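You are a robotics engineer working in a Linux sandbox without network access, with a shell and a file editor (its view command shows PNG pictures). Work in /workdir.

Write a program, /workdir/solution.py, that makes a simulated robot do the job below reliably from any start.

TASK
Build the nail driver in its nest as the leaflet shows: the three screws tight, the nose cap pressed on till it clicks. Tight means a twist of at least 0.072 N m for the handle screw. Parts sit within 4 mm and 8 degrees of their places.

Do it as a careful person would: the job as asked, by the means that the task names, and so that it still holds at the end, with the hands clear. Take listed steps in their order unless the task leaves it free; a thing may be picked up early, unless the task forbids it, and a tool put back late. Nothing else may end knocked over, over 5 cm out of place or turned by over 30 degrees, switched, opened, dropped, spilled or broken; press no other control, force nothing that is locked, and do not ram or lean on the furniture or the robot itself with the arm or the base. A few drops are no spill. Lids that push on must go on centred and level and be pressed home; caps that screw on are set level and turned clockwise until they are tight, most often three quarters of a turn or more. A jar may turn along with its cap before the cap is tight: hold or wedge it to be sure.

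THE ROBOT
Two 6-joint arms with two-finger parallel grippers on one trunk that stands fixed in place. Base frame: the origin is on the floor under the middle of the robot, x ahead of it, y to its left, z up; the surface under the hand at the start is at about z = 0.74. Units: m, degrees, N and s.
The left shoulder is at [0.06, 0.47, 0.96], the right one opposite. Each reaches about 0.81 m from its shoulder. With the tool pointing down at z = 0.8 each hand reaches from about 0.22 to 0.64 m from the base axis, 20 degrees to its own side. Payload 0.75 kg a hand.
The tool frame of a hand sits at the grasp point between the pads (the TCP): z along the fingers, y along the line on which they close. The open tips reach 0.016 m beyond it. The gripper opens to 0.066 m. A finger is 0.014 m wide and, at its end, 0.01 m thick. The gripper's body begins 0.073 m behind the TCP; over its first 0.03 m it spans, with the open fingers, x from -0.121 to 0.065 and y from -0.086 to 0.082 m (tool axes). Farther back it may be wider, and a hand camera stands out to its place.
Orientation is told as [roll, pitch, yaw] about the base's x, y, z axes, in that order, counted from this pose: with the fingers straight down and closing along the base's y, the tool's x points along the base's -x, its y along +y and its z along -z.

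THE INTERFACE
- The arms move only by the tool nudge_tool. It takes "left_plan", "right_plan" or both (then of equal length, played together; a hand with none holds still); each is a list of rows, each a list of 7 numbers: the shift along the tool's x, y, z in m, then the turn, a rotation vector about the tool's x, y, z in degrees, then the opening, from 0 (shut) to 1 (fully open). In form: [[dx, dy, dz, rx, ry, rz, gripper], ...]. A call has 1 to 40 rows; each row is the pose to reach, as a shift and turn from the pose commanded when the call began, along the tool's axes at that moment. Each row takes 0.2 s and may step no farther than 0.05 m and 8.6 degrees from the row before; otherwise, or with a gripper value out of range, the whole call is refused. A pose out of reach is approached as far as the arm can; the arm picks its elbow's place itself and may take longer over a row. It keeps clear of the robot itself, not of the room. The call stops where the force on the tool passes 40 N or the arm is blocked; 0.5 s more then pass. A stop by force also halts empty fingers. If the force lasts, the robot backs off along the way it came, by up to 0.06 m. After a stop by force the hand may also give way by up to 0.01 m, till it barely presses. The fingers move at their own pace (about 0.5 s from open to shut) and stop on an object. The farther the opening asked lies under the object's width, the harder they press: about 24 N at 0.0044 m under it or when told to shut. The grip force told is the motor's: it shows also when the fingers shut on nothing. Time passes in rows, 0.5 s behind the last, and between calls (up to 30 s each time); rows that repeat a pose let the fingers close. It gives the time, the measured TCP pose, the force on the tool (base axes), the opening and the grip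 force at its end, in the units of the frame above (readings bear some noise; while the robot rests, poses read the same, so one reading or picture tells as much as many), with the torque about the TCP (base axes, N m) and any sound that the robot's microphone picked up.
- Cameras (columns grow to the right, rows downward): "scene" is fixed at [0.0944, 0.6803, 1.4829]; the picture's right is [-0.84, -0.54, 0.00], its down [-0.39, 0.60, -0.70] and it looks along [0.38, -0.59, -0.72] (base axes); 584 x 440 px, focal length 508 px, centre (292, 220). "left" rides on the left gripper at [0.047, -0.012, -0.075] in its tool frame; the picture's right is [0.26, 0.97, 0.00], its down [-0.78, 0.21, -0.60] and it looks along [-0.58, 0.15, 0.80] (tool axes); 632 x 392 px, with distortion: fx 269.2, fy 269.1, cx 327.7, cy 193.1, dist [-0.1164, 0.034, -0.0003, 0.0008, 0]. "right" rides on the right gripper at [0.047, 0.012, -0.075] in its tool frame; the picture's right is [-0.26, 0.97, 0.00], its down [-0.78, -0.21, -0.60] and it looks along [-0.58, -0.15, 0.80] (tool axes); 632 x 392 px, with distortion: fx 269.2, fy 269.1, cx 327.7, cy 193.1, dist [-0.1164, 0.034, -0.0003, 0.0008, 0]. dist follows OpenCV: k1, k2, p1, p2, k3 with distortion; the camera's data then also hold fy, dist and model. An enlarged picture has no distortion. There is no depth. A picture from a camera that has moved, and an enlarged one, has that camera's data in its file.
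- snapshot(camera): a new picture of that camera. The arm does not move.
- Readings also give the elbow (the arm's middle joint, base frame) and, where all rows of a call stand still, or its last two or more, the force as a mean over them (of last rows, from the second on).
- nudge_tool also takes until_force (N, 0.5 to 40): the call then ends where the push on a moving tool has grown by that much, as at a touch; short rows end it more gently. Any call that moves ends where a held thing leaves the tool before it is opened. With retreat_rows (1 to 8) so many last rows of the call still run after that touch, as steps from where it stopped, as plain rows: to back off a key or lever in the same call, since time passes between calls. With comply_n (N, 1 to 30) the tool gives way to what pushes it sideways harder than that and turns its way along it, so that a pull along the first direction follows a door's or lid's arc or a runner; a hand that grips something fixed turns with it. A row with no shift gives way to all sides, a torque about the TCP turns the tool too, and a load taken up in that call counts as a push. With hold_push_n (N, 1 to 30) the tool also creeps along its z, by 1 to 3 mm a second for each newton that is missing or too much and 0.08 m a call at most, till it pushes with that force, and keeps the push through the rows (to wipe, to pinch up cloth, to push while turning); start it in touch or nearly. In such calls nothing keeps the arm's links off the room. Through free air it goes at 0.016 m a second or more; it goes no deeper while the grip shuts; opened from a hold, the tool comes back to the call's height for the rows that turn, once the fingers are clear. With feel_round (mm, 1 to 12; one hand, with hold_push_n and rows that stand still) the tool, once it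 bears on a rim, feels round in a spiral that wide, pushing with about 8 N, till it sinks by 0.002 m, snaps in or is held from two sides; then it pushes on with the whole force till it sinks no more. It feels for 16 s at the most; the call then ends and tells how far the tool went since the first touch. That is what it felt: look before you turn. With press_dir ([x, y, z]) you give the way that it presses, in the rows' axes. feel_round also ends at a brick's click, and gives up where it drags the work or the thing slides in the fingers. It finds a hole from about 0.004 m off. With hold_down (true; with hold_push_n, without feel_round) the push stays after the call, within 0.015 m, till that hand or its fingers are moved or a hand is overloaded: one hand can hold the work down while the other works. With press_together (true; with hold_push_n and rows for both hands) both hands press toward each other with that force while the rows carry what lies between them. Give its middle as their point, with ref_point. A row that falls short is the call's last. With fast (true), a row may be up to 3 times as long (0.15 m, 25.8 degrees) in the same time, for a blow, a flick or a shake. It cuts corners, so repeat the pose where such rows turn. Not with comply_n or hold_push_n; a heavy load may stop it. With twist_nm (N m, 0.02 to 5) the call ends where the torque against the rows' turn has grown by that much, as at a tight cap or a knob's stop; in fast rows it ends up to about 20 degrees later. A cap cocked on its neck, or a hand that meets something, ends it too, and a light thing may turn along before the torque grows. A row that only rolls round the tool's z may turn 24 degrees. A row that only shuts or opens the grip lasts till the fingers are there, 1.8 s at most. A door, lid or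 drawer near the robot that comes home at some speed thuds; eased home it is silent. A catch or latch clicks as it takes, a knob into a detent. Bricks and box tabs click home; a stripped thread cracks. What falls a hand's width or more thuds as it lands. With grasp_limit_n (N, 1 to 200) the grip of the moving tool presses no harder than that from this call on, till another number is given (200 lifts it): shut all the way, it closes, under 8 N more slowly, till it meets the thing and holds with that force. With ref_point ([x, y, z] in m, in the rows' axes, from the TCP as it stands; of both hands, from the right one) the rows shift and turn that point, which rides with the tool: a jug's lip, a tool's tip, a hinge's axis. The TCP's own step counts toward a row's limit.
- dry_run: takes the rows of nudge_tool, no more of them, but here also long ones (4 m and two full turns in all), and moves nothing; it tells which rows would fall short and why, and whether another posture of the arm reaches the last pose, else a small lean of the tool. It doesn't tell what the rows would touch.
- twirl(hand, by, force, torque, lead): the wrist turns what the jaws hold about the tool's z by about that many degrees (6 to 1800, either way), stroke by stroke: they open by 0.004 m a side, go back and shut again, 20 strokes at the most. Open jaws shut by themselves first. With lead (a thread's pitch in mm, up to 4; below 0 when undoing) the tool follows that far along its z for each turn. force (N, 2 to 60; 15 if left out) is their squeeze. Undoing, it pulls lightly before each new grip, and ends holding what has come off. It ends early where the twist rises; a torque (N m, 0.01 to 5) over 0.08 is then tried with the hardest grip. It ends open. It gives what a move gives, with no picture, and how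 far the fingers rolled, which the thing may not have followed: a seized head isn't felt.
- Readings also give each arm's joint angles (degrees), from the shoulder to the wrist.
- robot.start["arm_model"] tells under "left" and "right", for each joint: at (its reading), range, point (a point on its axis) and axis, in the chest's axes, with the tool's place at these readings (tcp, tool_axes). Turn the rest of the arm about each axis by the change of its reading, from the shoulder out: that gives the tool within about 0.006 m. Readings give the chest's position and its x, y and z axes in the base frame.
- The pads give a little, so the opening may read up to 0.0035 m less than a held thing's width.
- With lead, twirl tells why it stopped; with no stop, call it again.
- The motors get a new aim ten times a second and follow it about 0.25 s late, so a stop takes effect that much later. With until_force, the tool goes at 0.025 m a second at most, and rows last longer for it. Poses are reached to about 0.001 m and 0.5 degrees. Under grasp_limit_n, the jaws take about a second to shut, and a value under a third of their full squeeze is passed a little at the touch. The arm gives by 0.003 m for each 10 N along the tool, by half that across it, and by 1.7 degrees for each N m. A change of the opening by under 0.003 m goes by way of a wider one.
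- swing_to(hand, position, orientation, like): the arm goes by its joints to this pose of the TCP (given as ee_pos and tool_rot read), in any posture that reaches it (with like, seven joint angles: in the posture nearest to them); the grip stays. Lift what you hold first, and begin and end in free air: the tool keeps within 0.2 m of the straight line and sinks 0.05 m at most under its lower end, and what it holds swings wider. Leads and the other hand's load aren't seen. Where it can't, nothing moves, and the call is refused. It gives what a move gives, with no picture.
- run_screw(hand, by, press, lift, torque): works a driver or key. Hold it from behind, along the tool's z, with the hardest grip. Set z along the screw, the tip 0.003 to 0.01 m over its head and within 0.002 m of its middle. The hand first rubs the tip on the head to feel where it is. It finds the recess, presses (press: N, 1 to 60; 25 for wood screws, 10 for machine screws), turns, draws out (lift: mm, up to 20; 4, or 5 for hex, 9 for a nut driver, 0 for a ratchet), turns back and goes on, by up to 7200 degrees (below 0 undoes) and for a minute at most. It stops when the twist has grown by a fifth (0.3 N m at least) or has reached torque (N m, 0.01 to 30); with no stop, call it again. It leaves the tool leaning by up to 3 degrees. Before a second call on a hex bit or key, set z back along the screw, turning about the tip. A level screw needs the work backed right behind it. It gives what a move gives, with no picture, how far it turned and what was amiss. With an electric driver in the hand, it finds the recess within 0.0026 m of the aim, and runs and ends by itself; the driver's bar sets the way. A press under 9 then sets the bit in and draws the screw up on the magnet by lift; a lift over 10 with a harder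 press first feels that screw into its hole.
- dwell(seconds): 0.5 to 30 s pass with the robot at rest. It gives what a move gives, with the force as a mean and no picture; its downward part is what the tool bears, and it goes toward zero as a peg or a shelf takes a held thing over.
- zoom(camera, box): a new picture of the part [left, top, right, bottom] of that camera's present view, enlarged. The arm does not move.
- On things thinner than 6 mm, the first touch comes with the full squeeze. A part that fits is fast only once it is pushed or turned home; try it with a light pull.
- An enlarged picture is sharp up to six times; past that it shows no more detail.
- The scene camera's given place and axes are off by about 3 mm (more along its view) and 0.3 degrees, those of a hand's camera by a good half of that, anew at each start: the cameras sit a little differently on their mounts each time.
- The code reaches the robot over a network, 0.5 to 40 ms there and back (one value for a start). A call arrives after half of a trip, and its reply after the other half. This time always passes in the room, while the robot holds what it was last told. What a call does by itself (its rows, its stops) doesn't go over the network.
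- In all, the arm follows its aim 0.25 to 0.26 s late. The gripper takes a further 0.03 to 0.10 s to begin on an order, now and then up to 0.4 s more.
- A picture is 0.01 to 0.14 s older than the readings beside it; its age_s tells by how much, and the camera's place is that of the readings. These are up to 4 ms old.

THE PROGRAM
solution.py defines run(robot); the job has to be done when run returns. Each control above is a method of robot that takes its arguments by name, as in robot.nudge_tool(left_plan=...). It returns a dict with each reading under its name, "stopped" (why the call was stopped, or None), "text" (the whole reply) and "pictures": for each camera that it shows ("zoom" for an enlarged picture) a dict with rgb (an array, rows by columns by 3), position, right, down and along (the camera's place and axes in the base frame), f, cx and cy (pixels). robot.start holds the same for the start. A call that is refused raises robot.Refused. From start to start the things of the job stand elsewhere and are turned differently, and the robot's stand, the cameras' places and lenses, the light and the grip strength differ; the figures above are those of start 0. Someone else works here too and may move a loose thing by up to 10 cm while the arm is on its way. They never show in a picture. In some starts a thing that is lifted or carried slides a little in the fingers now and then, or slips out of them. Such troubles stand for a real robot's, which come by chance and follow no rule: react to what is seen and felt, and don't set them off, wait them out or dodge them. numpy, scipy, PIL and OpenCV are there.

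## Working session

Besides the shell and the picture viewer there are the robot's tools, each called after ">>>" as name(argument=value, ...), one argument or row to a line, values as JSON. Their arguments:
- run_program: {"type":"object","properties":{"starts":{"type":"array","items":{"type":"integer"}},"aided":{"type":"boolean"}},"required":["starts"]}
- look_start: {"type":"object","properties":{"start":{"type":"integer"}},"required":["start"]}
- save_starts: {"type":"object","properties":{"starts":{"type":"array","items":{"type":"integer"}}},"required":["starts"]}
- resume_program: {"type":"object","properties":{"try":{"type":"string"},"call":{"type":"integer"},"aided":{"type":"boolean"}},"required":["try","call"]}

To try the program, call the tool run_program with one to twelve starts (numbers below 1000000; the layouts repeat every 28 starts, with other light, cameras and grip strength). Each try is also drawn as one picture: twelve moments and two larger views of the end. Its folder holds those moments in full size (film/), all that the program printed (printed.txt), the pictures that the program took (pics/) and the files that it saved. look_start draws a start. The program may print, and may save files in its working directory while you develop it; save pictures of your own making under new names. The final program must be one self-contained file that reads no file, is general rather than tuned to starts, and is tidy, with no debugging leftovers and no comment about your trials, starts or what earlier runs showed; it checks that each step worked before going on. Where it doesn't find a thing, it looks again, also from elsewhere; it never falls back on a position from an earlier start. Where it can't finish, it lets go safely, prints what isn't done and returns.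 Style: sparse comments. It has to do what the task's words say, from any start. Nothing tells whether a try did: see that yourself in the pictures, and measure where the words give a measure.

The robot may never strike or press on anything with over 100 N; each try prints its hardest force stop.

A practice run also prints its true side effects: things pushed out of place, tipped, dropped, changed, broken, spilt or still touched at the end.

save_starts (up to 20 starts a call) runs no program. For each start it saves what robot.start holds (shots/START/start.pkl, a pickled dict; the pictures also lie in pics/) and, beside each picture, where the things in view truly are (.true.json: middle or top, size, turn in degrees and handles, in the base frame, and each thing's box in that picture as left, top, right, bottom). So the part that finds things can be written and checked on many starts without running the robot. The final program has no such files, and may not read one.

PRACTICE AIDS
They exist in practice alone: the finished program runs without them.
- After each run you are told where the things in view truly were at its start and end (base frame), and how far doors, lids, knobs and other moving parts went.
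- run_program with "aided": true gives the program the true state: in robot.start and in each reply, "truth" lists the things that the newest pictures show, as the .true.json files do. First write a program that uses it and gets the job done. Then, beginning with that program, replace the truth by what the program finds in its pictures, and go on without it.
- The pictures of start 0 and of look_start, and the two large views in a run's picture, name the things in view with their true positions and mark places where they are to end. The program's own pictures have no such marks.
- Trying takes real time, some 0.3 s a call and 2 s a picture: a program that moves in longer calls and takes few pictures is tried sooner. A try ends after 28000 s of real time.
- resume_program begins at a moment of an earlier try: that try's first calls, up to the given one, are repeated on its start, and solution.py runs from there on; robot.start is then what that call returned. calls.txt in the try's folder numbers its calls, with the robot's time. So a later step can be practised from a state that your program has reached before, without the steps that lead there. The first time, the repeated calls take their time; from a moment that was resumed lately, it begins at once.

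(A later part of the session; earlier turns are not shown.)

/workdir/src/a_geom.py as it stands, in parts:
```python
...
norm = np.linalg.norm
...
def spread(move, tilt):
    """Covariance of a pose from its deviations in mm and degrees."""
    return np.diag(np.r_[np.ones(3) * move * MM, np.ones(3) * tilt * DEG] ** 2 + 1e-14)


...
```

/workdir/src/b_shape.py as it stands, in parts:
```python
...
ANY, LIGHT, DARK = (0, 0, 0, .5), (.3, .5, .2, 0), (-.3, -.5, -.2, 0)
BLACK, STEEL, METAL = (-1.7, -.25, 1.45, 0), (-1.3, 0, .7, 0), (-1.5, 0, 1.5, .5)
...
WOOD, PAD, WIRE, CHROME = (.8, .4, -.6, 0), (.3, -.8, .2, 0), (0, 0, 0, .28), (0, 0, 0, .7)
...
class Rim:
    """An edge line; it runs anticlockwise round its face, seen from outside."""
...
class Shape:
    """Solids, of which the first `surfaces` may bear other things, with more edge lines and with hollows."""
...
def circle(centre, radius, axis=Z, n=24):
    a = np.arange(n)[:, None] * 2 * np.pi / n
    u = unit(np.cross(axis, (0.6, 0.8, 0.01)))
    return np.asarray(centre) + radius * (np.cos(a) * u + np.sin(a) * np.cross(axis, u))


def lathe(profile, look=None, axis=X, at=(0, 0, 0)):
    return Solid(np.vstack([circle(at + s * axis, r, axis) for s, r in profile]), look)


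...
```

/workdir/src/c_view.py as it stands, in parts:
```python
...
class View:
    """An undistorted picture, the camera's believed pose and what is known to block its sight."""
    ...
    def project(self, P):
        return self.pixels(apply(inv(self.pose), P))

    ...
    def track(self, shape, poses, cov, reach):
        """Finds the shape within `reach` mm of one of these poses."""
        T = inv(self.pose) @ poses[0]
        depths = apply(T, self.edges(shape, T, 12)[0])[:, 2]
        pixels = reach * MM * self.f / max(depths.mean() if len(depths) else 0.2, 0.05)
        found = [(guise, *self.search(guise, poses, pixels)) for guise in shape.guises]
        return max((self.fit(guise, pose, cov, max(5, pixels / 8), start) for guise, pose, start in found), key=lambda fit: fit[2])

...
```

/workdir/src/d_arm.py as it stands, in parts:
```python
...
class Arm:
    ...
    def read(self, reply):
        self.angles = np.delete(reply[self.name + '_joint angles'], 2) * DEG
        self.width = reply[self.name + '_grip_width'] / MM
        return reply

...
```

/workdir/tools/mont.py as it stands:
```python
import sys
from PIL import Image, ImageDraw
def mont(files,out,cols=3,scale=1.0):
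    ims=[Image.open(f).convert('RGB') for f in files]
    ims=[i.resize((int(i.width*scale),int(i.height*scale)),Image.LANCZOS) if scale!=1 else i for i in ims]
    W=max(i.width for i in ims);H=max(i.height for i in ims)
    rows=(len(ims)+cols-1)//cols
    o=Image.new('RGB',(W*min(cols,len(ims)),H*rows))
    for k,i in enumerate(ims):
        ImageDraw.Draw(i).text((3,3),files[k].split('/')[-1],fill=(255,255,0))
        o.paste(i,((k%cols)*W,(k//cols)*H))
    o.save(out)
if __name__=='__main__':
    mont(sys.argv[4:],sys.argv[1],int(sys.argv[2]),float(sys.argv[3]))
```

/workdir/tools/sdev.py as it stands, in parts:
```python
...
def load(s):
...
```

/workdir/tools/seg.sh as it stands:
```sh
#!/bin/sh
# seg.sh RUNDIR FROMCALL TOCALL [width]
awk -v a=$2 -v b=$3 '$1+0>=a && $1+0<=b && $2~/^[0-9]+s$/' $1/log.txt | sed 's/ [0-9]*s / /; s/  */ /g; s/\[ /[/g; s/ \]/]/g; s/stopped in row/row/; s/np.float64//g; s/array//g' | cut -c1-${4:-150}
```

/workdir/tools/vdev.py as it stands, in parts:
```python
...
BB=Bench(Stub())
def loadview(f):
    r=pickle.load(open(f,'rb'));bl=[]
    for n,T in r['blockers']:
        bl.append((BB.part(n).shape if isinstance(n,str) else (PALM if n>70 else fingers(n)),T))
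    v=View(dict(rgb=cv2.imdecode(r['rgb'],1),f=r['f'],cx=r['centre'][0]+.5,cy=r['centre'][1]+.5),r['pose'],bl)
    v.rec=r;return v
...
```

```bash
cd /workdir; cat src/c_view.py; sed -n 1,165p src/b_shape.py
```

```text
# ---------------------------------------------------------------- pictures

def agreement(fall, looks):
    """How well the falls of log RGB (points, colours, rows, columns) across edge points agree with their looks."""
    shown = np.einsum('ncvu,nc->nvu', fall, np.float32(looks[:, :3]))
    shown, plain = shown / (abs(shown) + 0.08), looks[:, 3] > 0
    contrast = np.sqrt(np.einsum('ncvu,ncvu->nvu', fall[plain], fall[plain]))
    shown[plain] += contrast / (contrast + 0.16) * (1 - np.maximum(shown[plain], 0))
    return shown


class View:
    """An undistorted picture, the camera's believed pose and what is known to block its sight."""

    def __init__(self, picture, pose, blockers=()):
        self.rgb = np.ascontiguousarray(picture['rgb'])
        self.soft = cv2.GaussianBlur(self.rgb.astype(np.float32), (0, 0), 0.7) + 10
        self.f, self.centre = picture['f'], np.array([picture['cx'], picture['cy']]) - 0.5
        self.size = np.array(self.rgb.shape[1::-1])
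        self.pose = pose
        self.blockers = []
        for shape, T in blockers:
            uv = self.project(apply(T, shape.corners))
            self.blockers.append((shape, inv(T) @ pose, uv.min(axis=0) - 5, uv.max(axis=0) + 5))

    def pixels(self, P):
        """Pixels of points given in the camera's frame."""
        return self.centre + self.f * P[..., :2] / np.maximum(P[..., 2:], 1e-3)

    def project(self, P):
        return self.pixels(apply(inv(self.pose), P))

    def sample(self, pixels):
        pixels = np.float32(pixels)
        return cv2.remap(self.soft, pixels[..., 0], pixels[..., 1], cv2.INTER_LINEAR, borderMode=cv2.BORDER_REPLICATE)

    def free(self, P, subject=None):
        """Which points of the camera's frame are in the picture and not hidden by anything but the subject."""
        uv = self.pixels(P)
        ok = (P[:, 2] > 0.02) & (uv > 2).all(axis=1) & (uv < self.size - 3).all(axis=1)
        for shape, back, low, high in self.blockers:
            behind = ok & (uv > low).all(axis=1) & (uv < high).all(axis=1)
            if shape is not subject and behind.any():
                nearer = P[behind] - 5 * MM * unit(P[behind])
                ok[behind] = ~shape.hides(back[:3, 3], apply(back, nearer), 0.7 * MM)
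        return ok

    def edges(self, shape, T, gap=5):
        """Edge points of the shape at T (camera's frame), their pixels, outward normals and looks."""
        step, rows = gap * np.clip(apply(T, shape.corners)[:, 2].mean(), 0.07, 3) / self.f, []
        for member, M in shape.members:
            line = member.edges(T @ M, step)
            line = line[self.free(apply(T @ M, line[:, :3]), member)]
            rows.append(np.c_[apply(M, line[:, :3]), line[:, 3:6] @ M[:3, :3].T, line[:, 6:]])
        rows = np.vstack(rows)
        uv = self.pixels(apply(T, rows[:, :3]))
        along = unit(self.pixels(apply(T, rows[:, :3] + 1e-4 * rows[:, 3:6])) - uv)
        return rows[:, :3], uv, np.c_[-along[:, 1], along[:, 0]], rows[:, 6:]

    def strength(self, uv, normals, looks, offsets):
        """How well an edge shows at each offset along each normal."""
        at = uv[:, None] + offsets[..., None] * normals[:, None]
        inner, outer = self.sample(at - normals[:, None]), self.sample(at + normals[:, None])
        fall, light = np.log(inner / outer), (inner + outer).sum(axis=2)
        shown, plain = np.einsum('nkc,nc->nk', fall, looks[:, :3]), looks[:, 3:]
        shown = np.where((shown.max(axis=1, keepdims=True) < 0.09) & (plain > 0), plain * norm(fall, axis=2), shown)
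        return shown * light / light.mean(axis=1, keepdims=True)

    def fit(self, shape, pose, cov, reach=8, start=None):
        """Fits the shape's edges, with `pose` and `cov` as the prior.

        Gives the pose, its covariance and the share of the edges that were found.
        """
        prior, weight = inv(self.pose) @ pose, inv(cov)
        T = prior if start is None else inv(self.pose) @ start
        for wide in np.geomspace(reach, 2.5, 6):
            P, uv, normals, looks = self.edges(shape, T)
            if len(P) < 8:
                return pose, cov, 0.0
            offsets = np.arange(-np.ceil(wide) - 1, np.ceil(wide) + 1.1, 0.5)
            s = self.strength(uv, normals, looks, offsets)
            before, peak, after = s[:, :-2], s[:, 1:-1], s[:, 2:]
            merit = np.sqrt(np.maximum(peak, 0)) * (peak >= before) * (peak > after)
            pick = np.arange(len(P)), np.argmax(merit * np.exp(-(offsets[1:-1] / wide) ** 2), axis=1)
            bend = np.maximum(2 * peak[pick] - before[pick] - after[pick], 1e-6)
            found = offsets[1:-1][pick[1]] + np.clip(0.25 * (after[pick] - before[pick]) / bend, -.5, .5)
            trust = np.clip((merit[pick] ** 2 - 0.02) / 0.08, 0, 1)
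            goal = uv + found[:, None] * normals
            for _ in range(4):
                seen = apply(T, P)
                miss = np.sum((goal - self.pixels(seen)) * normals, axis=1)
                slope = np.c_[normals, -np.sum(normals * seen[:, :2], axis=1) / seen[:, 2]] * self.f / seen[:, 2:]
                slope = slope @ T[:3, :3]
                J = np.c_[slope, np.cross(P, slope)]
                w = trust / (1 + (miss / (0.3 * wide)) ** 2) ** 2 / max(2.0, len(P) / 60)
                info = weight + J.T @ (w[:, None] * J)
                T = T @ twist(np.linalg.solve(info, J.T @ (w * miss) - weight @ untwist(inv(prior) @ T)))
        return self.pose @ T, inv(info), float(np.mean(trust * (abs(miss) < 1.3)))

    def search(self, shape, poses, reach):
        """Slides each pose across the picture by up to `reach` pixels; gives the best one and where it slid to."""
        blur = max(1.0, reach / 14)
        n = int(reach / blur)
        corners = np.clip(self.project(np.vstack([apply(T, shape.corners) for T in poses])), 0, self.size)
        near = 1 - 0.1 * np.sum((np.mgrid[-n:n + 1, -n:n + 1] / max(n, 1)) ** 2, axis=0)
        low = np.int32(np.clip(corners.min(axis=0) - reach - 4, 0, self.size - 8 * blur))
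        high = np.int32(np.clip(corners.max(axis=0) + reach + 4, low + 8 * blur, self.size))
        crop = self.soft[low[1]:high[1], low[0]:high[0]]
        small = cv2.GaussianBlur(np.log(cv2.resize(crop, None, fx=1 / blur, fy=1 / blur, interpolation=cv2.INTER_AREA)), (0, 0), 0.8)
        slopes = np.array([cv2.split(cv2.Sobel(small, -1, *d, ksize=1, scale=-0.5)) for d in ((1, 0), (0, 1))])
        slopes = np.pad(slopes, [(0, 0)] * 2 + [(n + 1, n + 2)] * 2)
        windows = np.lib.stride_tricks.sliding_window_view(slopes, (2 * n + 1,) * 2, (2, 3))
        results, gap = [], max(2.5 * blur, np.ptp(corners, axis=0).max() / 50)
        for pose in poses:
            T = inv(self.pose) @ pose
            P, uv, normals, looks = self.edges(shape, T, gap)
            u, v = (np.int32((uv - low + 0.5) / blur) + 1).T
            fall = np.einsum('dcnvu,nd->ncvu', windows[:, :, v, u], np.float32(normals))
            score = agreement(fall, looks).sum(axis=0) * near
            v, u = np.unravel_index(np.argmax(score), score.shape)
            T[:2, 3] += np.array([u - n, v - n]) * blur * (apply(T, P)[:, 2].mean() if len(P) else 0) / self.f
            results.append((score.max() / (len(uv) + 10), pose, self.pose @ T))
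        return max(results, key=lambda r: r[0])[1:]

    def sees(self, shape, pose):
        """The share of the shape's edges that are in sight."""
        T = inv(self.pose) @ pose
        if not self.free(apply(T, shape.corners), shape).any():
            return 0.0
        rows = shape.edges(T, np.ptp(shape.corners) / 20)
        return self.free(apply(T, rows[:, :3]), shape).sum() / max(len(rows), 1)

    def track(self, shape, poses, cov, reach):
        """Finds the shape within `reach` mm of one of these poses."""
        T = inv(self.pose) @ poses[0]
        depths = apply(T, self.edges(shape, T, 12)[0])[:, 2]
        pixels = reach * MM * self.f / max(depths.mean() if len(depths) else 0.2, 0.05)
        found = [(guise, *self.search(guise, poses, pixels)) for guise in shape.guises]
        return max((self.fit(guise, pose, cov, max(5, pixels / 8), start) for guise, pose, start in found), key=lambda fit: fit[2])

    def covered(self, solids):
        """The pixels that (solid, pose before the camera) pairs cover."""
        mask = np.zeros(self.rgb.shape[:2], np.float32)
        for solid, T in solids:
            seen = apply(T, solid.corners)
            if seen[:, 2].max() > 0.02:
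                seen[:, 2] = np.maximum(seen[:, 2], 0.01)
                cv2.fillConvexPoly(mask, cv2.convexHull(np.int32(self.pixels(seen))), 1)
        return mask

    def clear(self):
        """The pixels that show nothing known, bare surfaces aside."""
        known = [(solid, inv(back)) for shape, back, _, _ in self.blockers for solid in shape.solids[shape.surfaces:]]
        return 1 - cv2.dilate(self.covered(known), np.ones((7, 7)))

# ---------------------------------------------------------------- shapes (in mm)

# How a thing's edge shows: weights on log RGB that fall on going outward, and on any contrast where that fails.
ANY, LIGHT, DARK = (0, 0, 0, .5), (.3, .5, .2, 0), (-.3, -.5, -.2, 0)
BLACK, STEEL, METAL = (-1.7, -.25, 1.45, 0), (-1.3, 0, .7, 0), (-1.5, 0, 1.5, .5)
GREY, GOLD, RED, GREEN = (-1.5, 0, 1.5, 0), (.6, .4, -1, 0), (1, -.7, -.3, 0), (-1, 1, 0, 0)
WOOD, PAD, WIRE, CHROME = (.8, .4, -.6, 0), (.3, -.8, .2, 0), (0, 0, 0, .28), (0, 0, 0, .7)


class Solid:
    """A convex body."""

    def __init__(self, corners, look=None):
        self.corners = np.asarray(corners, float) * MM
        self.planes = np.unique(ConvexHull(self.corners).equations.round(7), axis=0)
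        self.look, self.centre = look, self.corners.mean(axis=0)
        self.radius = norm(self.corners - self.centre, axis=1).max() + MM

    def hides(self, eye, P, margin):
        sight, centre = P - eye, self.centre - eye
        aside = centre @ centre - (sight @ centre) ** 2 / np.einsum('ij,ij->i', sight, sight)
        near = aside < (self.radius + margin) ** 2
        if near.any():
            normals, offsets = self.planes[:, :3], self.planes[:, 3] - margin
            start, slope = normals @ eye + offsets, sight[near] @ normals.T + 1e-15
            t = -start / slope
            near[near] = np.where(slope < 0, t, 0).max(axis=1) < np.where(slope > 0, t, 1).min(axis=1, initial=1)
        return near

    def cloud(self, step):
        points = [self.corners]
        for a, b, c in self.corners[ConvexHull(self.corners).simplices]:
            n = int(max(norm(b - a), norm(c - a), norm(c - b)) / step) + 1
            u, v = np.array(np.triu_indices(n + 1))[..., None] / n
            points.append(a + u * (b - a) + (1 - v) * (c - a))
        points = np.vstack(points)
        return points[np.unique(np.round(points / (0.7 * step)), axis=0, return_index=True)[1]]

    def top(self, T, xy):
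        """The height of the body at T over these places; 0 beside it."""
        normals = self.planes[:, :3] @ T[:3, :3].T
        rise = np.where(abs(normals[:, 2]) < 1e-6, 1e-6, normals[:, 2])
        z = (normals @ T[:3, 3] - self.planes[:, 3] - xy @ normals[:, :2].T) / rise
        upper = z[..., rise > 0].min(axis=-1)
        return upper * (upper >= z[..., rise < 0].max(axis=-1))


class Rim:
    """An edge line; it runs anticlockwise round its face, seen from outside."""

    def __init__(self, points, facing=Z, look=ANY, closed=True):
        points = np.asarray(points, float) * MM
        self.points = np.vstack([points, points[:1]]) if closed else points
        self.facing, self.look = np.asarray(facing, float), look


class Shape:
    """Solids, of which the first `surfaces` may bear other things, with more edge lines and with hollows."""

    def __init__(self, solids, rims=(), hollows=(), surfaces=0):
        self.solids, self.rims, self.hollows, self.surfaces = list(solids), list(rims), list(hollows), surfaces
        self.corners = np.vstack([s.corners for s in self.solids])
        self.middle = (self.corners.min(axis=0) + self.corners.max(axis=0)) / 2
        self.members, self.guises = [(self, np.eye(4))], [self]

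    def hides(self, eye, P, margin):
        return np.any([s.hides(eye, P, margin) for s in self.solids], axis=0)

    def cloud(self, step):
        """Points on the solids' surfaces, about `step` mm apart."""
        return np.vstack([s.cloud(step * MM) for s in self.solids])

    def edges(self, T, step):
        """Visible edge points, their directions and looks, with the shape at T before a camera."""
        eye = inv(T)[:3, 3]
        rows = [np.zeros((0, 10))]
        rows += [dotted(r.points, r.look, step) for r in self.rims if (eye - r.points[0]) @ r.facing > 0]
        for s in self.solids:
            seen = apply(T, s.corners)
            if s.look and seen[:, 2].min() > 0.01:
                ring = cv2.convexHull(np.float32(seen[:, :2] / seen[:, 2:]), clockwise=True, returnPoints=False)[:, 0]
                line = dotted(s.corners[np.append(ring, ring[0])], s.look, step)
                for other in self.solids:
                    if other is not s and other.look == s.look and norm(other.centre - s.centre) < other.radius + s.radius:
                        line = line[~other.hides(eye, 2 * line[:, :3] - eye, -0.2 * MM)]
                rows.append(line)
        rows = np.vstack(rows)
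        return rows[~self.hides(eye, rows[:, :3], -0.2 * MM)]


class Coil(Shape):
    """A spring, which shows in a different guise for each way that it may have rolled."""

    def __init__(self, length, radius, wire, turns):
        super().__init__([lathe([(-length / 2, radius + wire), (length / 2, radius + wire)], STEEL)])
        a = np.linspace(0, 2 * np.pi * turns, 16 * turns + 1)
        self.line = np.c_[length * (a / a[-1] - 0.5), -radius * np.sin(a), radius * np.cos(a)] * MM
        self.wire = wire * MM
        self.guises = [Group([(self, turn(X, a))]) for a in range(0, 360, 90)]

    def edges(self, T, step):
        eye, rows = inv(T)[:3, 3], dotted(self.line, WIRE, 1.5 * step)
        sights = rows[:, :3] - eye
        aside = unit(np.cross(sights, rows[:, 3:6])) * self.wire
        rows = np.vstack([np.c_[rows[:, :3] + s * aside, s * rows[:, 3:6], rows[:, 6:]] for s in (1, -1)])
        middles = unit(dotted(self.line, WIRE, self.wire / 2)[:, :3] - eye)
        gaps = cKDTree(middles).query(unit(rows[:, :3] - eye))[0] * norm(rows[:, :3] - eye, axis=1)
        return rows[gaps > 0.9 * self.wire]


class Group:
    """Shapes that are looked for together, from (shape, pose) pairs."""

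    def __init__(self, members):
        self.members, self.guises = members, [self]
        self.corners = np.vstack([apply(T, shape.corners) for shape, T in members])
        self.middle = self.corners.mean(axis=0)


def dotted(line, look, step):
    parts = np.diff(line, axis=0)
    ends = np.cumsum(norm(parts, axis=1))
    at = np.arange(step / 2, ends[-1], step)
    k = np.searchsorted(ends, at)
    along = unit(parts[k])
    return np.hstack([line[k + 1] - along * (ends[k] - at)[:, None], along, np.tile(look, (len(at), 1))])


def circle(centre, radius, axis=Z, n=24):
    a = np.arange(n)[:, None] * 2 * np.pi / n
    u = unit(np.cross(axis, (0.6, 0.8, 0.01)))
    return np.asarray(centre) + radius * (np.cos(a) * u + np.sin(a) * np.cross(axis, u))


def lathe(profile, look=None, axis=X, at=(0, 0, 0)):
    return Solid(np.vstack([circle(at + s * axis, r, axis) for s, r in profile]), look)


def block(xs, ys, zs, look=None):
    return Solid(list(itertools.product(xs, ys, zs)), look)


def slab(xs, ys, zs, radii, bevels, look):
    """A block with rounded upright edges and bevels below and above."""
    def ring(inset, z):
        (x0, x1), (y0, y1) = np.array([xs, ys]) + (inset, -inset)
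        return level(rounded(np.c_[(x0, x1, x1, x0), (y0, y0, y1, y1), radii]), z)
    return Solid(np.vstack([ring(bevels[0], zs[0]), ring(0, zs[0] + bevels[0]),
                            ring(0, zs[1] - bevels[1]), ring(bevels[1], zs[1])]), look)


def level(points, z):
    return np.c_[points, np.full(len(points), z)]


def rounded(corners):
    """An outline from (x, y, corner radius) rows."""
    corners, out = np.array(corners, float), []
    for before, (*at, r), after in zip(np.roll(corners, 1, 0), corners, np.roll(corners, -1, 0)):
        u, v = unit(before[:2] - at), unit(after[:2] - at)
        for a in np.linspace(0, np.pi / 2, 6 if r else 1):
            out.append(at + r * (u * (1 - np.sin(a)) + v * (1 - np.cos(a))))
    return np.array(out)
```

```bash
cd /workdir; python3 tools/sum.py runs/038_start129 runs/038_start132; grep -n "PLAN ram spring" runs/038_start129/log.txt | head -2; N=$(grep "PLAN ram spring" runs/038_start129/log.txt | head -1 | cut -d' ' -f1); tools/seg.sh runs/038_start129 $N $((N+42)) 170
```

```text
129: aside:screw*3 pegged@216(1 [-4,1,0] t0) tube@246(1 [0,2,0] t90) buffer@293(3 [-1,0,-1] t90) ram@328(1 [2,0,0] t90) slide ram@343(0 [8,0,0] t90) ramS@371(1 thereFalse [5,1,-11] t93) ramS@410(2 thereFalse [5,1,-14] t90) aside:ramS inf !!<run_path>.Failed: the ram spring is out of reach END@411 2115s undone
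132: aside:screw F40 pegged@170(3 [-2,5,0] t0) tube@216(1 [-1,0,0] t90) buffer@255(3 [-1,-1,-1] t90) ram@284(1 [2,0,0] t90) slide ram@298(0 [9,1,0] t89) ramS@324(1 [3,1,-1] t90) slide ram@339(0 thereFalse [7,1,0] t89) LOST@351:ram ram@354(0 thereFalse [8,0,0] t89) LOST@365:ram ram@369(0 thereFalse [8,0,0] t89) stop*21 refused stop refused stop refused stop refused stop*5 ram@486(2 thereFalse [19,1,-1] t98) slip LOST@499:ram ram@509(0 thereNone [15,0,0] t90) !!<run_path>.Lost: <<run_path>.Part object at 0x7f7d2130cc30> !!<run_path>.Failed: the ram was not found END@742 3061s undone
95:343 1707s PLAN ram spring ('right', 0.96, 6, 1.9, array([ 0.26,  0.09, -0.96]), array([ 0.25,  0.17, -0.95]))
105:371 1831s PLAN ram spring ('left', 2.15, 6, 0.0, array([ 0.42,  0.18, -0.89]), array([ 0.42,  0.  , -0.91]))
343 check ram 0 [0.82] [0.82] [0.14 0.41 1.45 -0.32 0.01 -0.22] T[8, 0, 0] t90 y-180.0
343 TRUTH ram True [8.14 0. 0.] T[8, 0, 0] t90 y-180.0
343 CHECKPOINT ram_spring cpu 142 {'swing_to': 1, 'nudge_tool': 701, 'zoom': 234}
343 PLAN ram spring ('right', 0.96, 6, 1.9, ([0.26, 0.09, -0.96]), ([0.25, 0.17, -0.95]))
345 sight ram spring 0.71 [-1.18 0.64 -1.14 -0.02 -0.12 -0.29]
353 pick miss [0.38 -0.34 0.64] width 16.9
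355 lifted [0.79] [0.36 0.09 -3.13 -0.24 -4.4 0.93]
359 over left [0.69 0.78] [1.87 -0.24 -0.14 -0.32 0.57 -0.14]
362 align [-0.01 -0.16 1.32] [0.66 0.75] [-0.05 -0. 0.21 0.17 0.55 -0.26]
365 step 0 [0.43 -2.14 -3.92] high 3.8 4.0 [0.69 0.8] [-0.28 0.17 0.5 0.12 -0.58 0.18] T[4, 3, 5] t90 y0.0
370 check ram spring 0 [0.51 0.54] [0.53 0.37 0.45 0.43 0.33 0.28 0.31 0.32] [2.54 -5.36 0.53 -0.23 -0.48 1.17] T[5, 1, -11] t93 y180.0
371 arrived True
371 TRUTH ram spring False [6.62 -5.36 0.53] T[5, 1, -11] t93 y180.0
371 PLAN ram spring ('left', 2.15, 6, 0.0, ([0.42, 0.18, -0.89]), ([0.42, 0. , -0.91]))
374 sight ram spring 0.52 [-1.09 -2.3 0.01 0.04 -0.01 6.32]
382 pick miss [-3.58 2.57 -9.58] width 16.4
384 lifted [0.65] [0.77 0.18 -0.17 -0.55 -0.24 0.47]
```

```bash
cd /workdir; ls runs/038_start129/v036[5-9]*.jpg runs/038_start129/v037[0-1]*.jpg; python3 tools/mont.py /tmp/m.png 3 0.8 runs/038_start129/v036[4-9]*.jpg runs/038_start129/v0370*.jpg; sed -n '365,371p' runs/038_start129/calls.txt | cut -c1-200
```

```text
runs/038_start129/v0365_099.jpg
runs/038_start129/v0367_100.jpg
runs/038_start129/v0370_101.jpg
runs/038_start129/v0370_102.jpg
365 1096.3 s zoom
366 1101.4 s nudge_tool
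367 1102.3 s zoom
368 1105.8 s nudge_tool
369 1106.6 s zoom
370 1107.9 s zoom
371 1129.0 s nudge_tool
```

View /tmp/m.png

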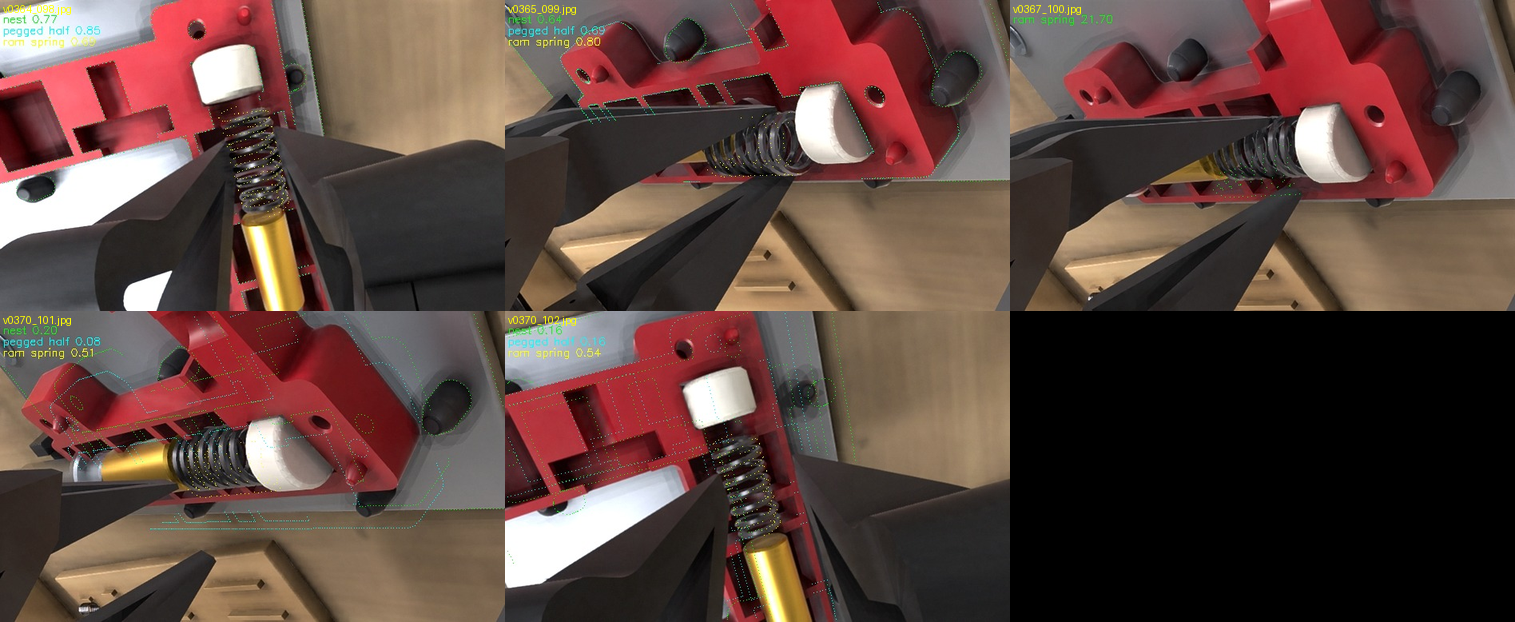

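```bash
cd /workdir; tools/seg.sh runs/038_start132 324 376 190; for s in 118 135 137 139; do grep -h -A6 SLIDE runs/038_start$s/log.txt | grep -E "SLIDE|drag|pick|TRUTH" | sed 's/ [0-9]*s / /; s/  */ /g' | cut -c1-100 | tr '\n' ';'; echo; done
```

```text
324 arrived True
324 TRUTH ram spring True [0.99 0. 0.] T[3, 1, -1] t90 y0.0
324 SLIDE -7.8 ('right', 0.9, 3, 0, 0)
326 sight ram 0.63 [-0.29 -0.17 -0.2 -0. -0.01 0.66]
333 pick miss [-0.85 -1.43 -2.68] width 16.4
334 drag [-7.43 0.34 -0.62]
335 drag [-7.47 0.77 -0.63]
336 drag [-7.21 0.5 -0.61]
339 check ram 4 [0.7] [0.57 0.34 0.52 0.45 0.6 0.39 0.15 0.12] [1.7 -0.71 4.47 -2.14 -11.24 -1.53] T[7, 1, 0] t89 y-15.0
339 TRUTH ram False [1.7 -0.71 4.47] T[7, 1, 0] t89 y-15.0
339 PLAN ram ('right', 0.39, 6, 0.0, ([-0.02, -0.03, -1.]), ([0.17, 0. , -0.98]))
341 sight ram 0.64 [0.64 1.31 -0.15 0.32 -0.05 1.56]
349 pick miss [-1.16 -0.83 -1.82] width 0.2
351 LOST ram Lost(<<run_path>.Part object at 0x7f7d2130cc30>) [([0.413, -0.139, 0.763], 89, -15.0)]
354 check ram 0 [0.58] [0.58 0.41 0.35 0.42 0.45 0.39 0.14 0.12] [4.44 0.2 -1.03 -0.15 1.24 0.49] T[8, 0, 0] t89 y-176.0
354 TRUTH ram False [6.26 -0.65 4.33] T[8, 0, 0] t89 y-176.0
354 PLAN ram ('right', 0.39, 6, 0.0, ([-0. , -0.04, -1.]), ([0.17, 0. , -0.98]))
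356 sight ram 0.57 [-2.02 0.57 0.2 0.12 0. 0.67]
363 pick miss [0.33 0.08 -0.46] width 0.1
365 LOST ram Lost(<<run_path>.Part object at 0x7f7d2130cc30>) [([0.412, -0.14, 0.763], 89, -176.0)]
369 check ram 0 [0.7] [0.7] [1.75 0.91 -4.8 -0.59 -0.72 0.97] T[8, 0, 0] t89 y-176.0
369 TRUTH ram False [8.84 0.03 -0.13] T[8, 0, 0] t89 y-176.0
369 PLAN ram ('right', 1.29, 3, 0.0, ([0.01, -0.03, -1.]), ([-0.17, 0. , -0.98]))
371 sight ram 0.70 [-1.63 -0.16 0.09 -0.25 0.07 -1.25]
377 SLIDE 7.6 ('right', 0.94, 3, 0, 0);389 pick miss [-2.44 -1.49 -3.78] width 16.4;390 drag [ 0.87 0.15 -0.65];393 TRUTH ram True [ 9.61 -0. 0. ] T[8, 0, 0] t90 y-1.0;424 SLIDE -9.6 ('right', 1.54, 3, 0, 0);434 pick miss [-1.05 -0.86 -2.26] width 16.6;435 drag [-9.33 -0.27 -0.59];436 drag [-8.37 -0.25 -0.59];437 drag [-7.63 -0.53 -0.59];
233 SLIDE 6.2 ('right', 1.16, 3, 0, np.float64(0.0963344744886454));244 pick miss [-0.57 -1.21 -2.2 ] width 16.7;245 drag [1.12 0.47 0.29];248 TRUTH ram True [7.01 0. 0. ] T[6, 1, 0] t90 y-180.0;273 SLIDE -7.0 ('right', 0.92, 3, 0, 0);282 pick miss [-1.62 -1.42 -4.18] width 16.6;283 drag [ 0.06 -1.36 -3.68];286 TRUTH ram True [-0.92 0. 0. ] T[-1, 1, 0] t90 y180.0;
241 SLIDE 4.5 ('right', 0.94, 3, 0, 0);250 pick miss [-0.08 -0.64 -2.29] width 16.7;251 drag [ 1.81 -0.46 -0.71];252 drag [ 0.4 -0.1 -0.2];255 TRUTH ram True [6.5 0. 0. ] T[6, 0, 0] t90 y180.0;279 SLIDE -6.5 ('right', 0.94, 3, 0, 0);289 pick miss [-0.71 -0.71 -3.25] width 16.8;290 drag [-1. -0.21 -0.76];293 TRUTH ram True [-0.23 -0. 0. ] T[0, 1, 0] t90 y-180.0;
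208 SLIDE 5.6 ('right', 1.24, 3, 0, 0);216 pick miss [-0.39 -0.07 -0.98] width 16.8;217 drag [ 4.48 1.24 -2.13];218 drag [1.42 1.25 0.26];219 drag [ 1.85 0.67 -0.68];254 SLIDE -5.8 ('right', 0.9, 3, 0, 0);264 pick miss [-0.6 -0.98 -2.92] width 16.8;265 drag [-1.97 0.2 -0.74];266 drag [-1.51 -0.89 -0.74];267 drag [-1.36 -1.06 -1.21];270 SLIDE 2.1 ('right', 0.9, 3, 0, 0);280 pick miss [-0.69 -0.46 -2.49] width 17.2;281 drag [ 1.07 -0.2 -0.69];284 TRUTH ram True [-0.39 0. 0. ] T[1, 1, 0] t90 y180.0;
```

```bash
cd /workdir; tools/seg.sh runs/038_start132 371 402 250 | awk 'NR<16'; echo ...; tools/seg.sh runs/038_start132 420 510 130 | grep -v -E "STOP|REFUSED" | head -30
```

```text
371 sight ram 0.70 [-1.63 -0.16 0.09 -0.25 0.07 -1.25]
378 pick miss [-0.37 -0.62 -2.32] width 17.1
380 lifted [0.97] [-0.77 -0.22 1.89 0. -11.28 -0.49]
384 over left [0.99 0.71] [0.81 0.27 -2.89 -0.26 -0.06 -0.01]
391 align [0.2 -1.71 -1.52] [0.86 0.78] [0.02 0.15 -0.48 0.11 -8.61 -0.27]
398 align [-0.59 -1.7 -1.53] [0.86 0.72] [0.32 -0.24 0.01 0.05 -7.28 -0.04]
...
429 align [-12.89 -0. 12.62] [0.84 0.] [-2.02 -0.05 1.92 -1.06 1.85 0.88]
441 align [-13.43 -0.35 12.75] [0.88 0.] [0.21 -0.05 1.09 -0.08 3.08 0.1]
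453 align [-13.02 -0.14 12.77] [0.9 0.] [0.01 -0.02 0.49 -0.12 -0.62 0.14]
464 align [-13.81 -0.12 12.76] [0.86 0.] [-0.02 -0.01 0.05 0.03 -0.08 0.]
473 align [-14.52 -0.06 13.] [0.9 0.] [-0.02 -0.03 0.06 0.06 0.01 -0.01]
476 step 0 [-14.53 -0.06 1.04] high -3.1 1.0 [0.93 0.] [-0.09 -0.02 0.06 0.14 0.35 -0.1] T[8, 0, 1] t101 y152.0
477 drag [1.78 -2.33 -6.93]
478 drag [1.63 -2.28 -6.44]
479 drag [1.89 -2.01 -6.74]
485 check ram 0 [0. 0.84] [0.42 0.27 0.21 0.26 0.33 0.19 0.11 0.18] [-0.55 0.25 -0.98 0.1 -1.17 4.] T[19, 1, -1] t98 y151.0
486 arrived True
486 TRUTH ram False [19.39 0.25 -0.98] T[19, 1, -1] t98 y151.0
486 PLAN ram ('right', 4.06, 3, 0.0, ([-0.48, -0.09, -0.87]), ([-0.5 , 0. , -0.87]))
488 sight ram 0.73 [-3.09 -0.03 -0.17 -0.03 -0.02 -1.06]
498 pick miss [-0.55 0.58 -1.54] width 14.9
499 LOST ram Lost(<<run_path>.Part object at 0x7f7d2130cc30>) [([0.413, -0.151, 0.762], 98, 151.0)]
503 check ram 0 [0.42] [0.42 0.34 0.33 0.42 0.37 0.37 0.19 0.18] [0. -0. 0. 0. 0. 0.] T[15, 0, 0] t90 y178.0
506 check ram 0 [0.45] [0.45 0.34 0.4 0.33 0.31 0.32 0.11 0.11] [0. -0. 0. 0. 0. 0.] T[15, 0, 0] t90 y178.0
509 check ram 0 [0.41] [0.41 0.3 0.35 0.33 0.33 0.36 0.11 0.13] [0. -0. 0. 0. 0. 0.] T[15, 0, 0] t90 y178.0
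509 TRUTH ram None [0. 0. 0.] T[15, 0, 0] t90 y178.0
509 FIND ram [408.67 -149.9 797.4]
```

```bash
cd /workdir; for s in 126 136; do N=$(grep "PLAN cap" runs/038_start$s/log.txt | head -1 | cut -d' ' -f1); echo $s $N; tools/seg.sh runs/038_start$s $N $((N+50)) 170 | head -22; done
```

```text
126 335
335 CHECKPOINT cap cpu 141 {'swing_to': 1, 'nudge_tool': 628, 'zoom': 280}
335 PLAN cap ('right', 0.0, 6, 0.0, ([0., 0., -1.]), ([0., 0., -1.]))
339 sight cap 0.51 [-1.69 0.68 -0.64 -0.02 0.04 -0.09]
344 pick miss [-0.49 0.54 -0.47] width 21.3
346 lifted [0.63] [-1.44 -0.05 1.24 0.41 13.1 1.35]
350 over left [0.63 0.66] [2.33 -0.06 0.05 -0.29 -13.4 -1.34]
356 align [0.31 -0.17 -0.24] [0.65 0.74] [0.09 0.06 -0.31 0.06 0.01 0.17]
359 step 0 [-2.02 -0.1 -0.03] high 1.8 2.2 [0.62 0.77] [0. -0.02 0.12 -0.06 0.21 0.15] T[13, 2, 1] t90 y-5.0
361 snap 4 None ([], [5.2, 4.1, -3.2]) T[10, -1, 1] t89 y-6.0 T[0, 0, 0] t0 y-90.0 T[-1, 0, 0] t89 y-3.0 [266.27 -1.31 18.12]
363 snap 8 None ([], [9.3, 7.1, -4.4]) T[4, 0, 2] t90 y-2.0 T[0, 0, 0] t0 y-90.0 T[0, 0, 0] t89 y-4.0 [260.52 -1.31 17.8]
365 snap 12 None ([], [0.1, 1.4, -4.8]) T[-2, -1, 2] t90 y-3.0 T[0, 0, 0] t0 y-90.0 T[-1, -1, 1] t89 y-5.0 [255.18 -1.57 18.25]
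367 snap 16 None (['heard: snap'], [10.3, 5.5, -4.0]) T[-3, 0, 2] t89 y-13.0 T[0, 0, 0] t0 y-90.0 T[0, 0, 0] t89 y-3.0 [252.87 0.14 17.95]
369 snap 20 None ([], [12.9, 7.3, -4.0]) T[-4, 0, 1] t89 y-6.0 T[0, 0, 0] t0 y-90.0 T[-1, 0, 0] t89 y-2.0 [250.66 -0.86 17.59]
371 snap 24 None ([], [1.6, 1.8, -4.5]) T[-3, 2, 3] t88 y-6.0 T[0, 0, 0] t0 y-90.0 T[0, 1, 1] t88 y-3.0 [245.14 0.73 20.27]
373 snap 28 None ([], [9.2, 8.3, -2.9]) T[-3, 2, 3] t88 y-5.0 T[0, 0, 0] t0 y-90.0 T[-1, 1, 1] t88 y-3.0 [236.16 1.32 21.12]
374 STOP row 8 (right hand): the force on the tool passed its limit at 40 N (the readings are from after the stop); the commanded pose is now the measured one 0.435 (['st
375 LOST cap Lost(<<run_path>.Part object at 0x7ff37f7ef1d0>) [([0.413, -0.241, 0.766], 88, -5.0)]
375 FIND cap [414.26 -209.03 785.96]
383 inspect cap [414.26 -209.03 785.96] 3 0.34 False
136 341
341 CHECKPOINT cap cpu 147 {'swing_to': 1, 'nudge_tool': 632, 'zoom': 322}
341 PLAN cap ('right', 0.0, 6, 0.0, ([0., 0., -1.]), ([0., 0., -1.]))
344 sight cap 0.53 [-0.75 -0.11 -0.96 0.05 0.05 -0.14]
354 pick miss [0.24 -0.06 -1.49] width 21.1
356 lifted [0.6] [-0.71 0.44 -0.41 0.17 -8.24 0.8]
360 over left [0.65 0.72] [-0.11 -0.72 1.32 -0.08 9.54 -0.35]
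366 align [-0.53 0.41 1.82] [0.6 0.32] [-0.35 0.05 0.27 0.01 -4.64 0.17]
373 align [0.26 -3.35 1.04] [0.6 0.26] [0.18 -0.02 -0.32 -0.01 -3.4 0.02]
380 align [-0.97 2.96 -0.18] [0.5 0.19] [-0.06 0.02 -0.25 -0.01 -1.81 0.12]
383 align [-0.97 -0.15 -0.] [0.51 0.31] [-0.24 0.03 0.66 0.04 0.14 -0.18]
386 align [-0.05 -3.26 -0.23] [0.5 0.32] [-0.19 0.04 0.07 -0.01 -3.8 0.09]
389 step 0 [-8.05 0.3 6.93] high 7.5 8.6 [0.44 0.58] [-0.8 -0.15 3.22 -0.1 2.03 2.38] T[20, 1, 1] t100 y57.0
```

```bash
cd /workdir; python3 tools/mont.py /tmp/m.png 3 0.8 runs/038_start126/v0339*.jpg runs/038_start126/v0346*.jpg runs/038_start126/v0356*.jpg runs/038_start126/v0367*.jpg runs/038_start136/v0360*.jpg runs/038_start136/v0373*.jpg; python3 - <<'E'
import json
d=json.load(open('/workdir/shots/0/pics/000_scene.true.json'))
for t in (d if isinstance(d,list) else d.get('things',d)):
    if 'cap' in t['name'] or 'tube' in t['name']: print(t)
E
```

```text
{'name': 'collared nail tube', 'centre': [0.56, -0.085, 0.762], 'size': [0.026, 0.026, 0.135], 'yaw': -8.0, 'tilt': 90, 'foot_top_z': [0.746, 0.778], 'box': [279, 139, 322, 174]}
{'name': 'chrome nose cap', 'centre': [0.543, -0.209, 0.759], 'size': [0.022, 0.022, 0.034], 'yaw': -8.0, 'tilt': 90, 'foot_top_z': [0.747, 0.771], 'box': [326, 124, 342, 139]}
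```

View /tmp/m.png

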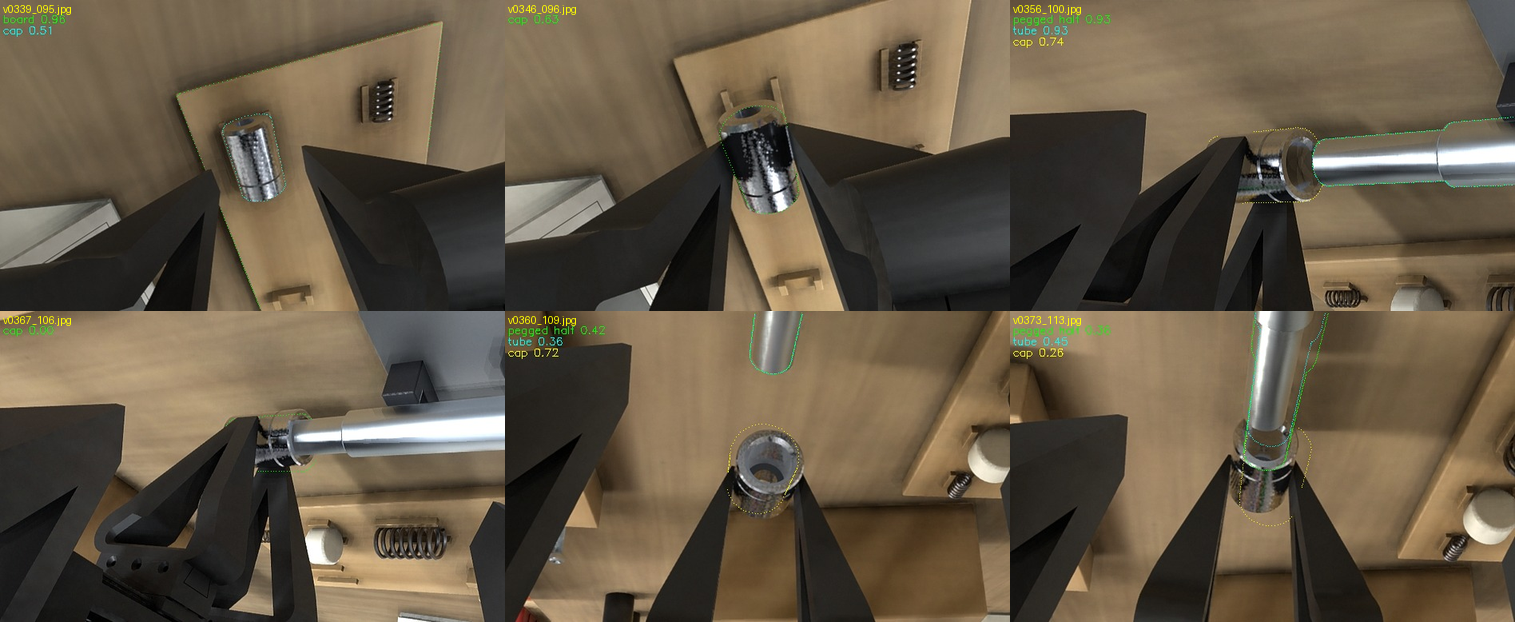

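```bash
cd /workdir; cat tools/vdev.py; cat > /tmp/cap1.py <<'E'
exec(open('/workdir/tools/vdev.py').read())
import glob
fs=[glob.glob('/workdir/runs/038_start%s/v%04d*.pkl'%a)[k] for *a,k in [(126,346,0),(126,356,0),(136,360,0),(136,356,0),(136,344,0),(126,359,0)] for a in [tuple(a)]]
ims=[]
for f in fs:
    r=pickle.load(open(f,'rb'));rgb=cv2.imdecode(r['rgb'],1);v=View(dict(rgb=rgb,f=r['f'],cx=r['centre'][0]+.5,cy=r['centre'][1]+.5),r['pose'])
    pose=[p for n,p,s in r['fits'] if n=='cap'][-1]
    c=v.project(pose[:3,3]);d=norm(pose[:3,3]-r['pose'][:3,3]);h=int(.028*r['f']/d)
    im=cv2.getRectSubPix(rgb,(2*h,2*h),tuple(map(float,c)));im=cv2.resize(im,(400,400),interpolation=cv2.INTER_CUBIC)
    ims.append(np.clip(im*min(2.2,110/np.median(rgb[...,0])),0,255).astype(np.uint8)[...,::-1])
cv2.imwrite('/tmp/m.png',np.vstack([np.hstack(ims[:3]),np.hstack(ims[3:])]))
E
python3 /tmp/cap1.py
```

```text
exec(open('/workdir/tools/sdev.py').read())
BB=Bench(Stub())
def loadview(f):
    r=pickle.load(open(f,'rb'));bl=[]
    for n,T in r['blockers']:
        bl.append((BB.part(n).shape if isinstance(n,str) else (PALM if n>70 else fingers(n)),T))
    v=View(dict(rgb=cv2.imdecode(r['rgb'],1),f=r['f'],cx=r['centre'][0]+.5,cy=r['centre'][1]+.5),r['pose'],bl)
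    v.rec=r;return v
def rawview(f):
    j=json.load(open(f.replace('.png','.json')));j=j.get('camera',j) if isinstance(j.get('camera'),dict) else j
    p=dict(j,rgb=cv2.imread(f)[...,::-1].copy());return View(p,campose(p))
```

View /tmp/m.png

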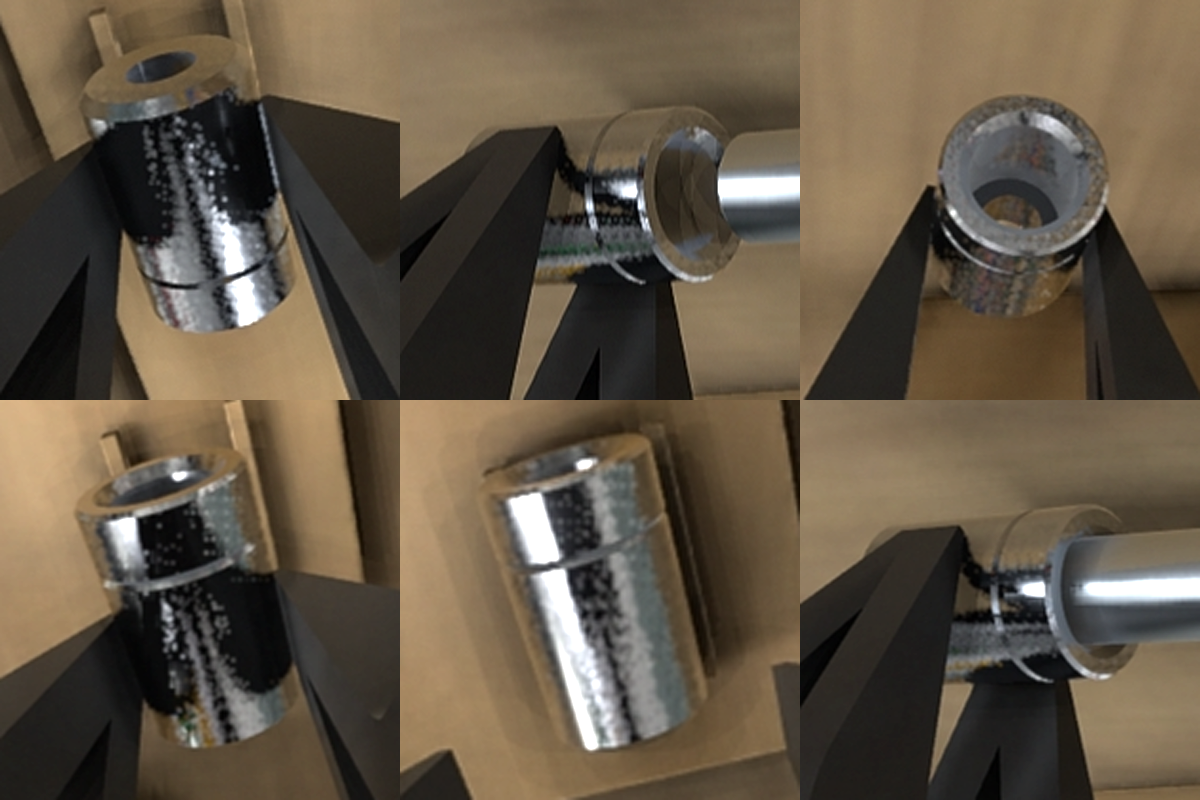

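```bash
cd /workdir; cat > /tmp/cap2.py <<'E'
exec(open('/workdir/tools/vdev.py').read())
import glob
V=[]
for s,a,b in ((126,339,360),(136,344,386),(120,0,9999),(134,0,9999)):
    k=0
    for f in sorted(glob.glob('/workdir/runs/038_start%d/v*.pkl'%s)):
        if not a<=int(f.split('/v')[-1][:4])<=b: continue
        r=pickle.load(open(f,'rb'))
        P=[(p,sh) for n,p,sh in r['fits'] if n=='cap']
        if P and P[-1][1]>0.45 and k<7:
            v=loadview(f);v.blockers=[x for x in v.blockers if x[0] is not BB.cap.shape];V.append((f,v,P[-1][0]));k+=1
print(len(V))
def cap(look=CHROME,mouth=9,groove=-8.5,nose=4.5,c0=.5,c1=1.5,bore=0,half=17,gl=CHROME):
    rims=[Rim(circle((-half,0,0),mouth,X),-X,CHROME)] if mouth else []
    rims+=[Rim(circle((half,0,0),nose,X),X,CHROME)] if nose else []
    rims+=[Rim(circle((groove,0,0),11,X),s*X,gl) for s in (1,-1)] if groove else []
    rims+=[Rim(circle((-half+1.8,0,0),bore,X),-X,CHROME)] if bore else []
    return Shape([lathe([(-half,11-c0),(c0-half,11),(half-c1,11),(half,11-c1)],look)],rims)
def score(S,verbose=False):
    out=[]
    for f,v,p in V:
        cov=spread(1.5,5)
        T,c,sh=v.track(S,[p],cov,3);out.append(sh)
    if verbose: print(np.array(out))
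    return np.mean(out)
if __name__=='__main__':
    print('old %.3f'%score(BB.cap.shape,1));print('new %.3f'%score(cap(),1))
    for k,vals in dict(look=[METAL,ANY],mouth=[0,8.4,8.7,9.3],groove=[0,-7,-7.5,-8,-9,-9.5],nose=[0,4,5],c0=[.2,.8],c1=[1,2,2.5],half=[16.5,17.5]).items():
        print(k,[(v,round(score(cap(**{k:v})),3)) for v in vals])
E
python3 /tmp/cap2.py
```

```text
28
[0.52 0.6  0.65 0.79 0.67 0.7  0.6  0.68 0.6  0.64 0.68 0.48 0.45 0.43 0.62 0.71 0.54 0.56 0.58 0.55 0.66 0.72 0.73 0.68 0.68 0.78 0.6  0.58]
old 0.624
[0.72 0.67 0.88 0.76 0.76 0.7  0.75 0.85 0.67 0.79 0.76 0.87 0.75 0.74 0.8  0.9  0.76 0.75 0.75 0.61 0.75 0.84 0.85 0.9  0.67 0.81 0.69 0.77]
new 0.769
look [((-1.5, 0, 1.5, 0.5), np.float64(0.664)), ((0, 0, 0, 0.5), np.float64(0.75))]
mouth [(0, np.float64(0.797)), (8.4, np.float64(0.796)), (8.7, np.float64(0.783)), (9.3, np.float64(0.76))]
groove [(0, np.float64(0.779)), (-7, np.float64(0.759)), (-7.5, np.float64(0.774)), (-8, np.float64(0.779)), (-9, np.float64(0.774)), (-9.5, np.float64(0.781))]
nose [(0, np.float64(0.775)), (4, np.float64(0.769)), (5, np.float64(0.766))]
c0 [(0.2, np.float64(0.782)), (0.8, np.float64(0.767))]
c1 [(1, np.float64(0.775)), (2, np.float64(0.761)), (2.5, np.float64(0.718))]
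half [(16.5, np.float64(0.739)), (17.5, np.float64(0.743))]
```

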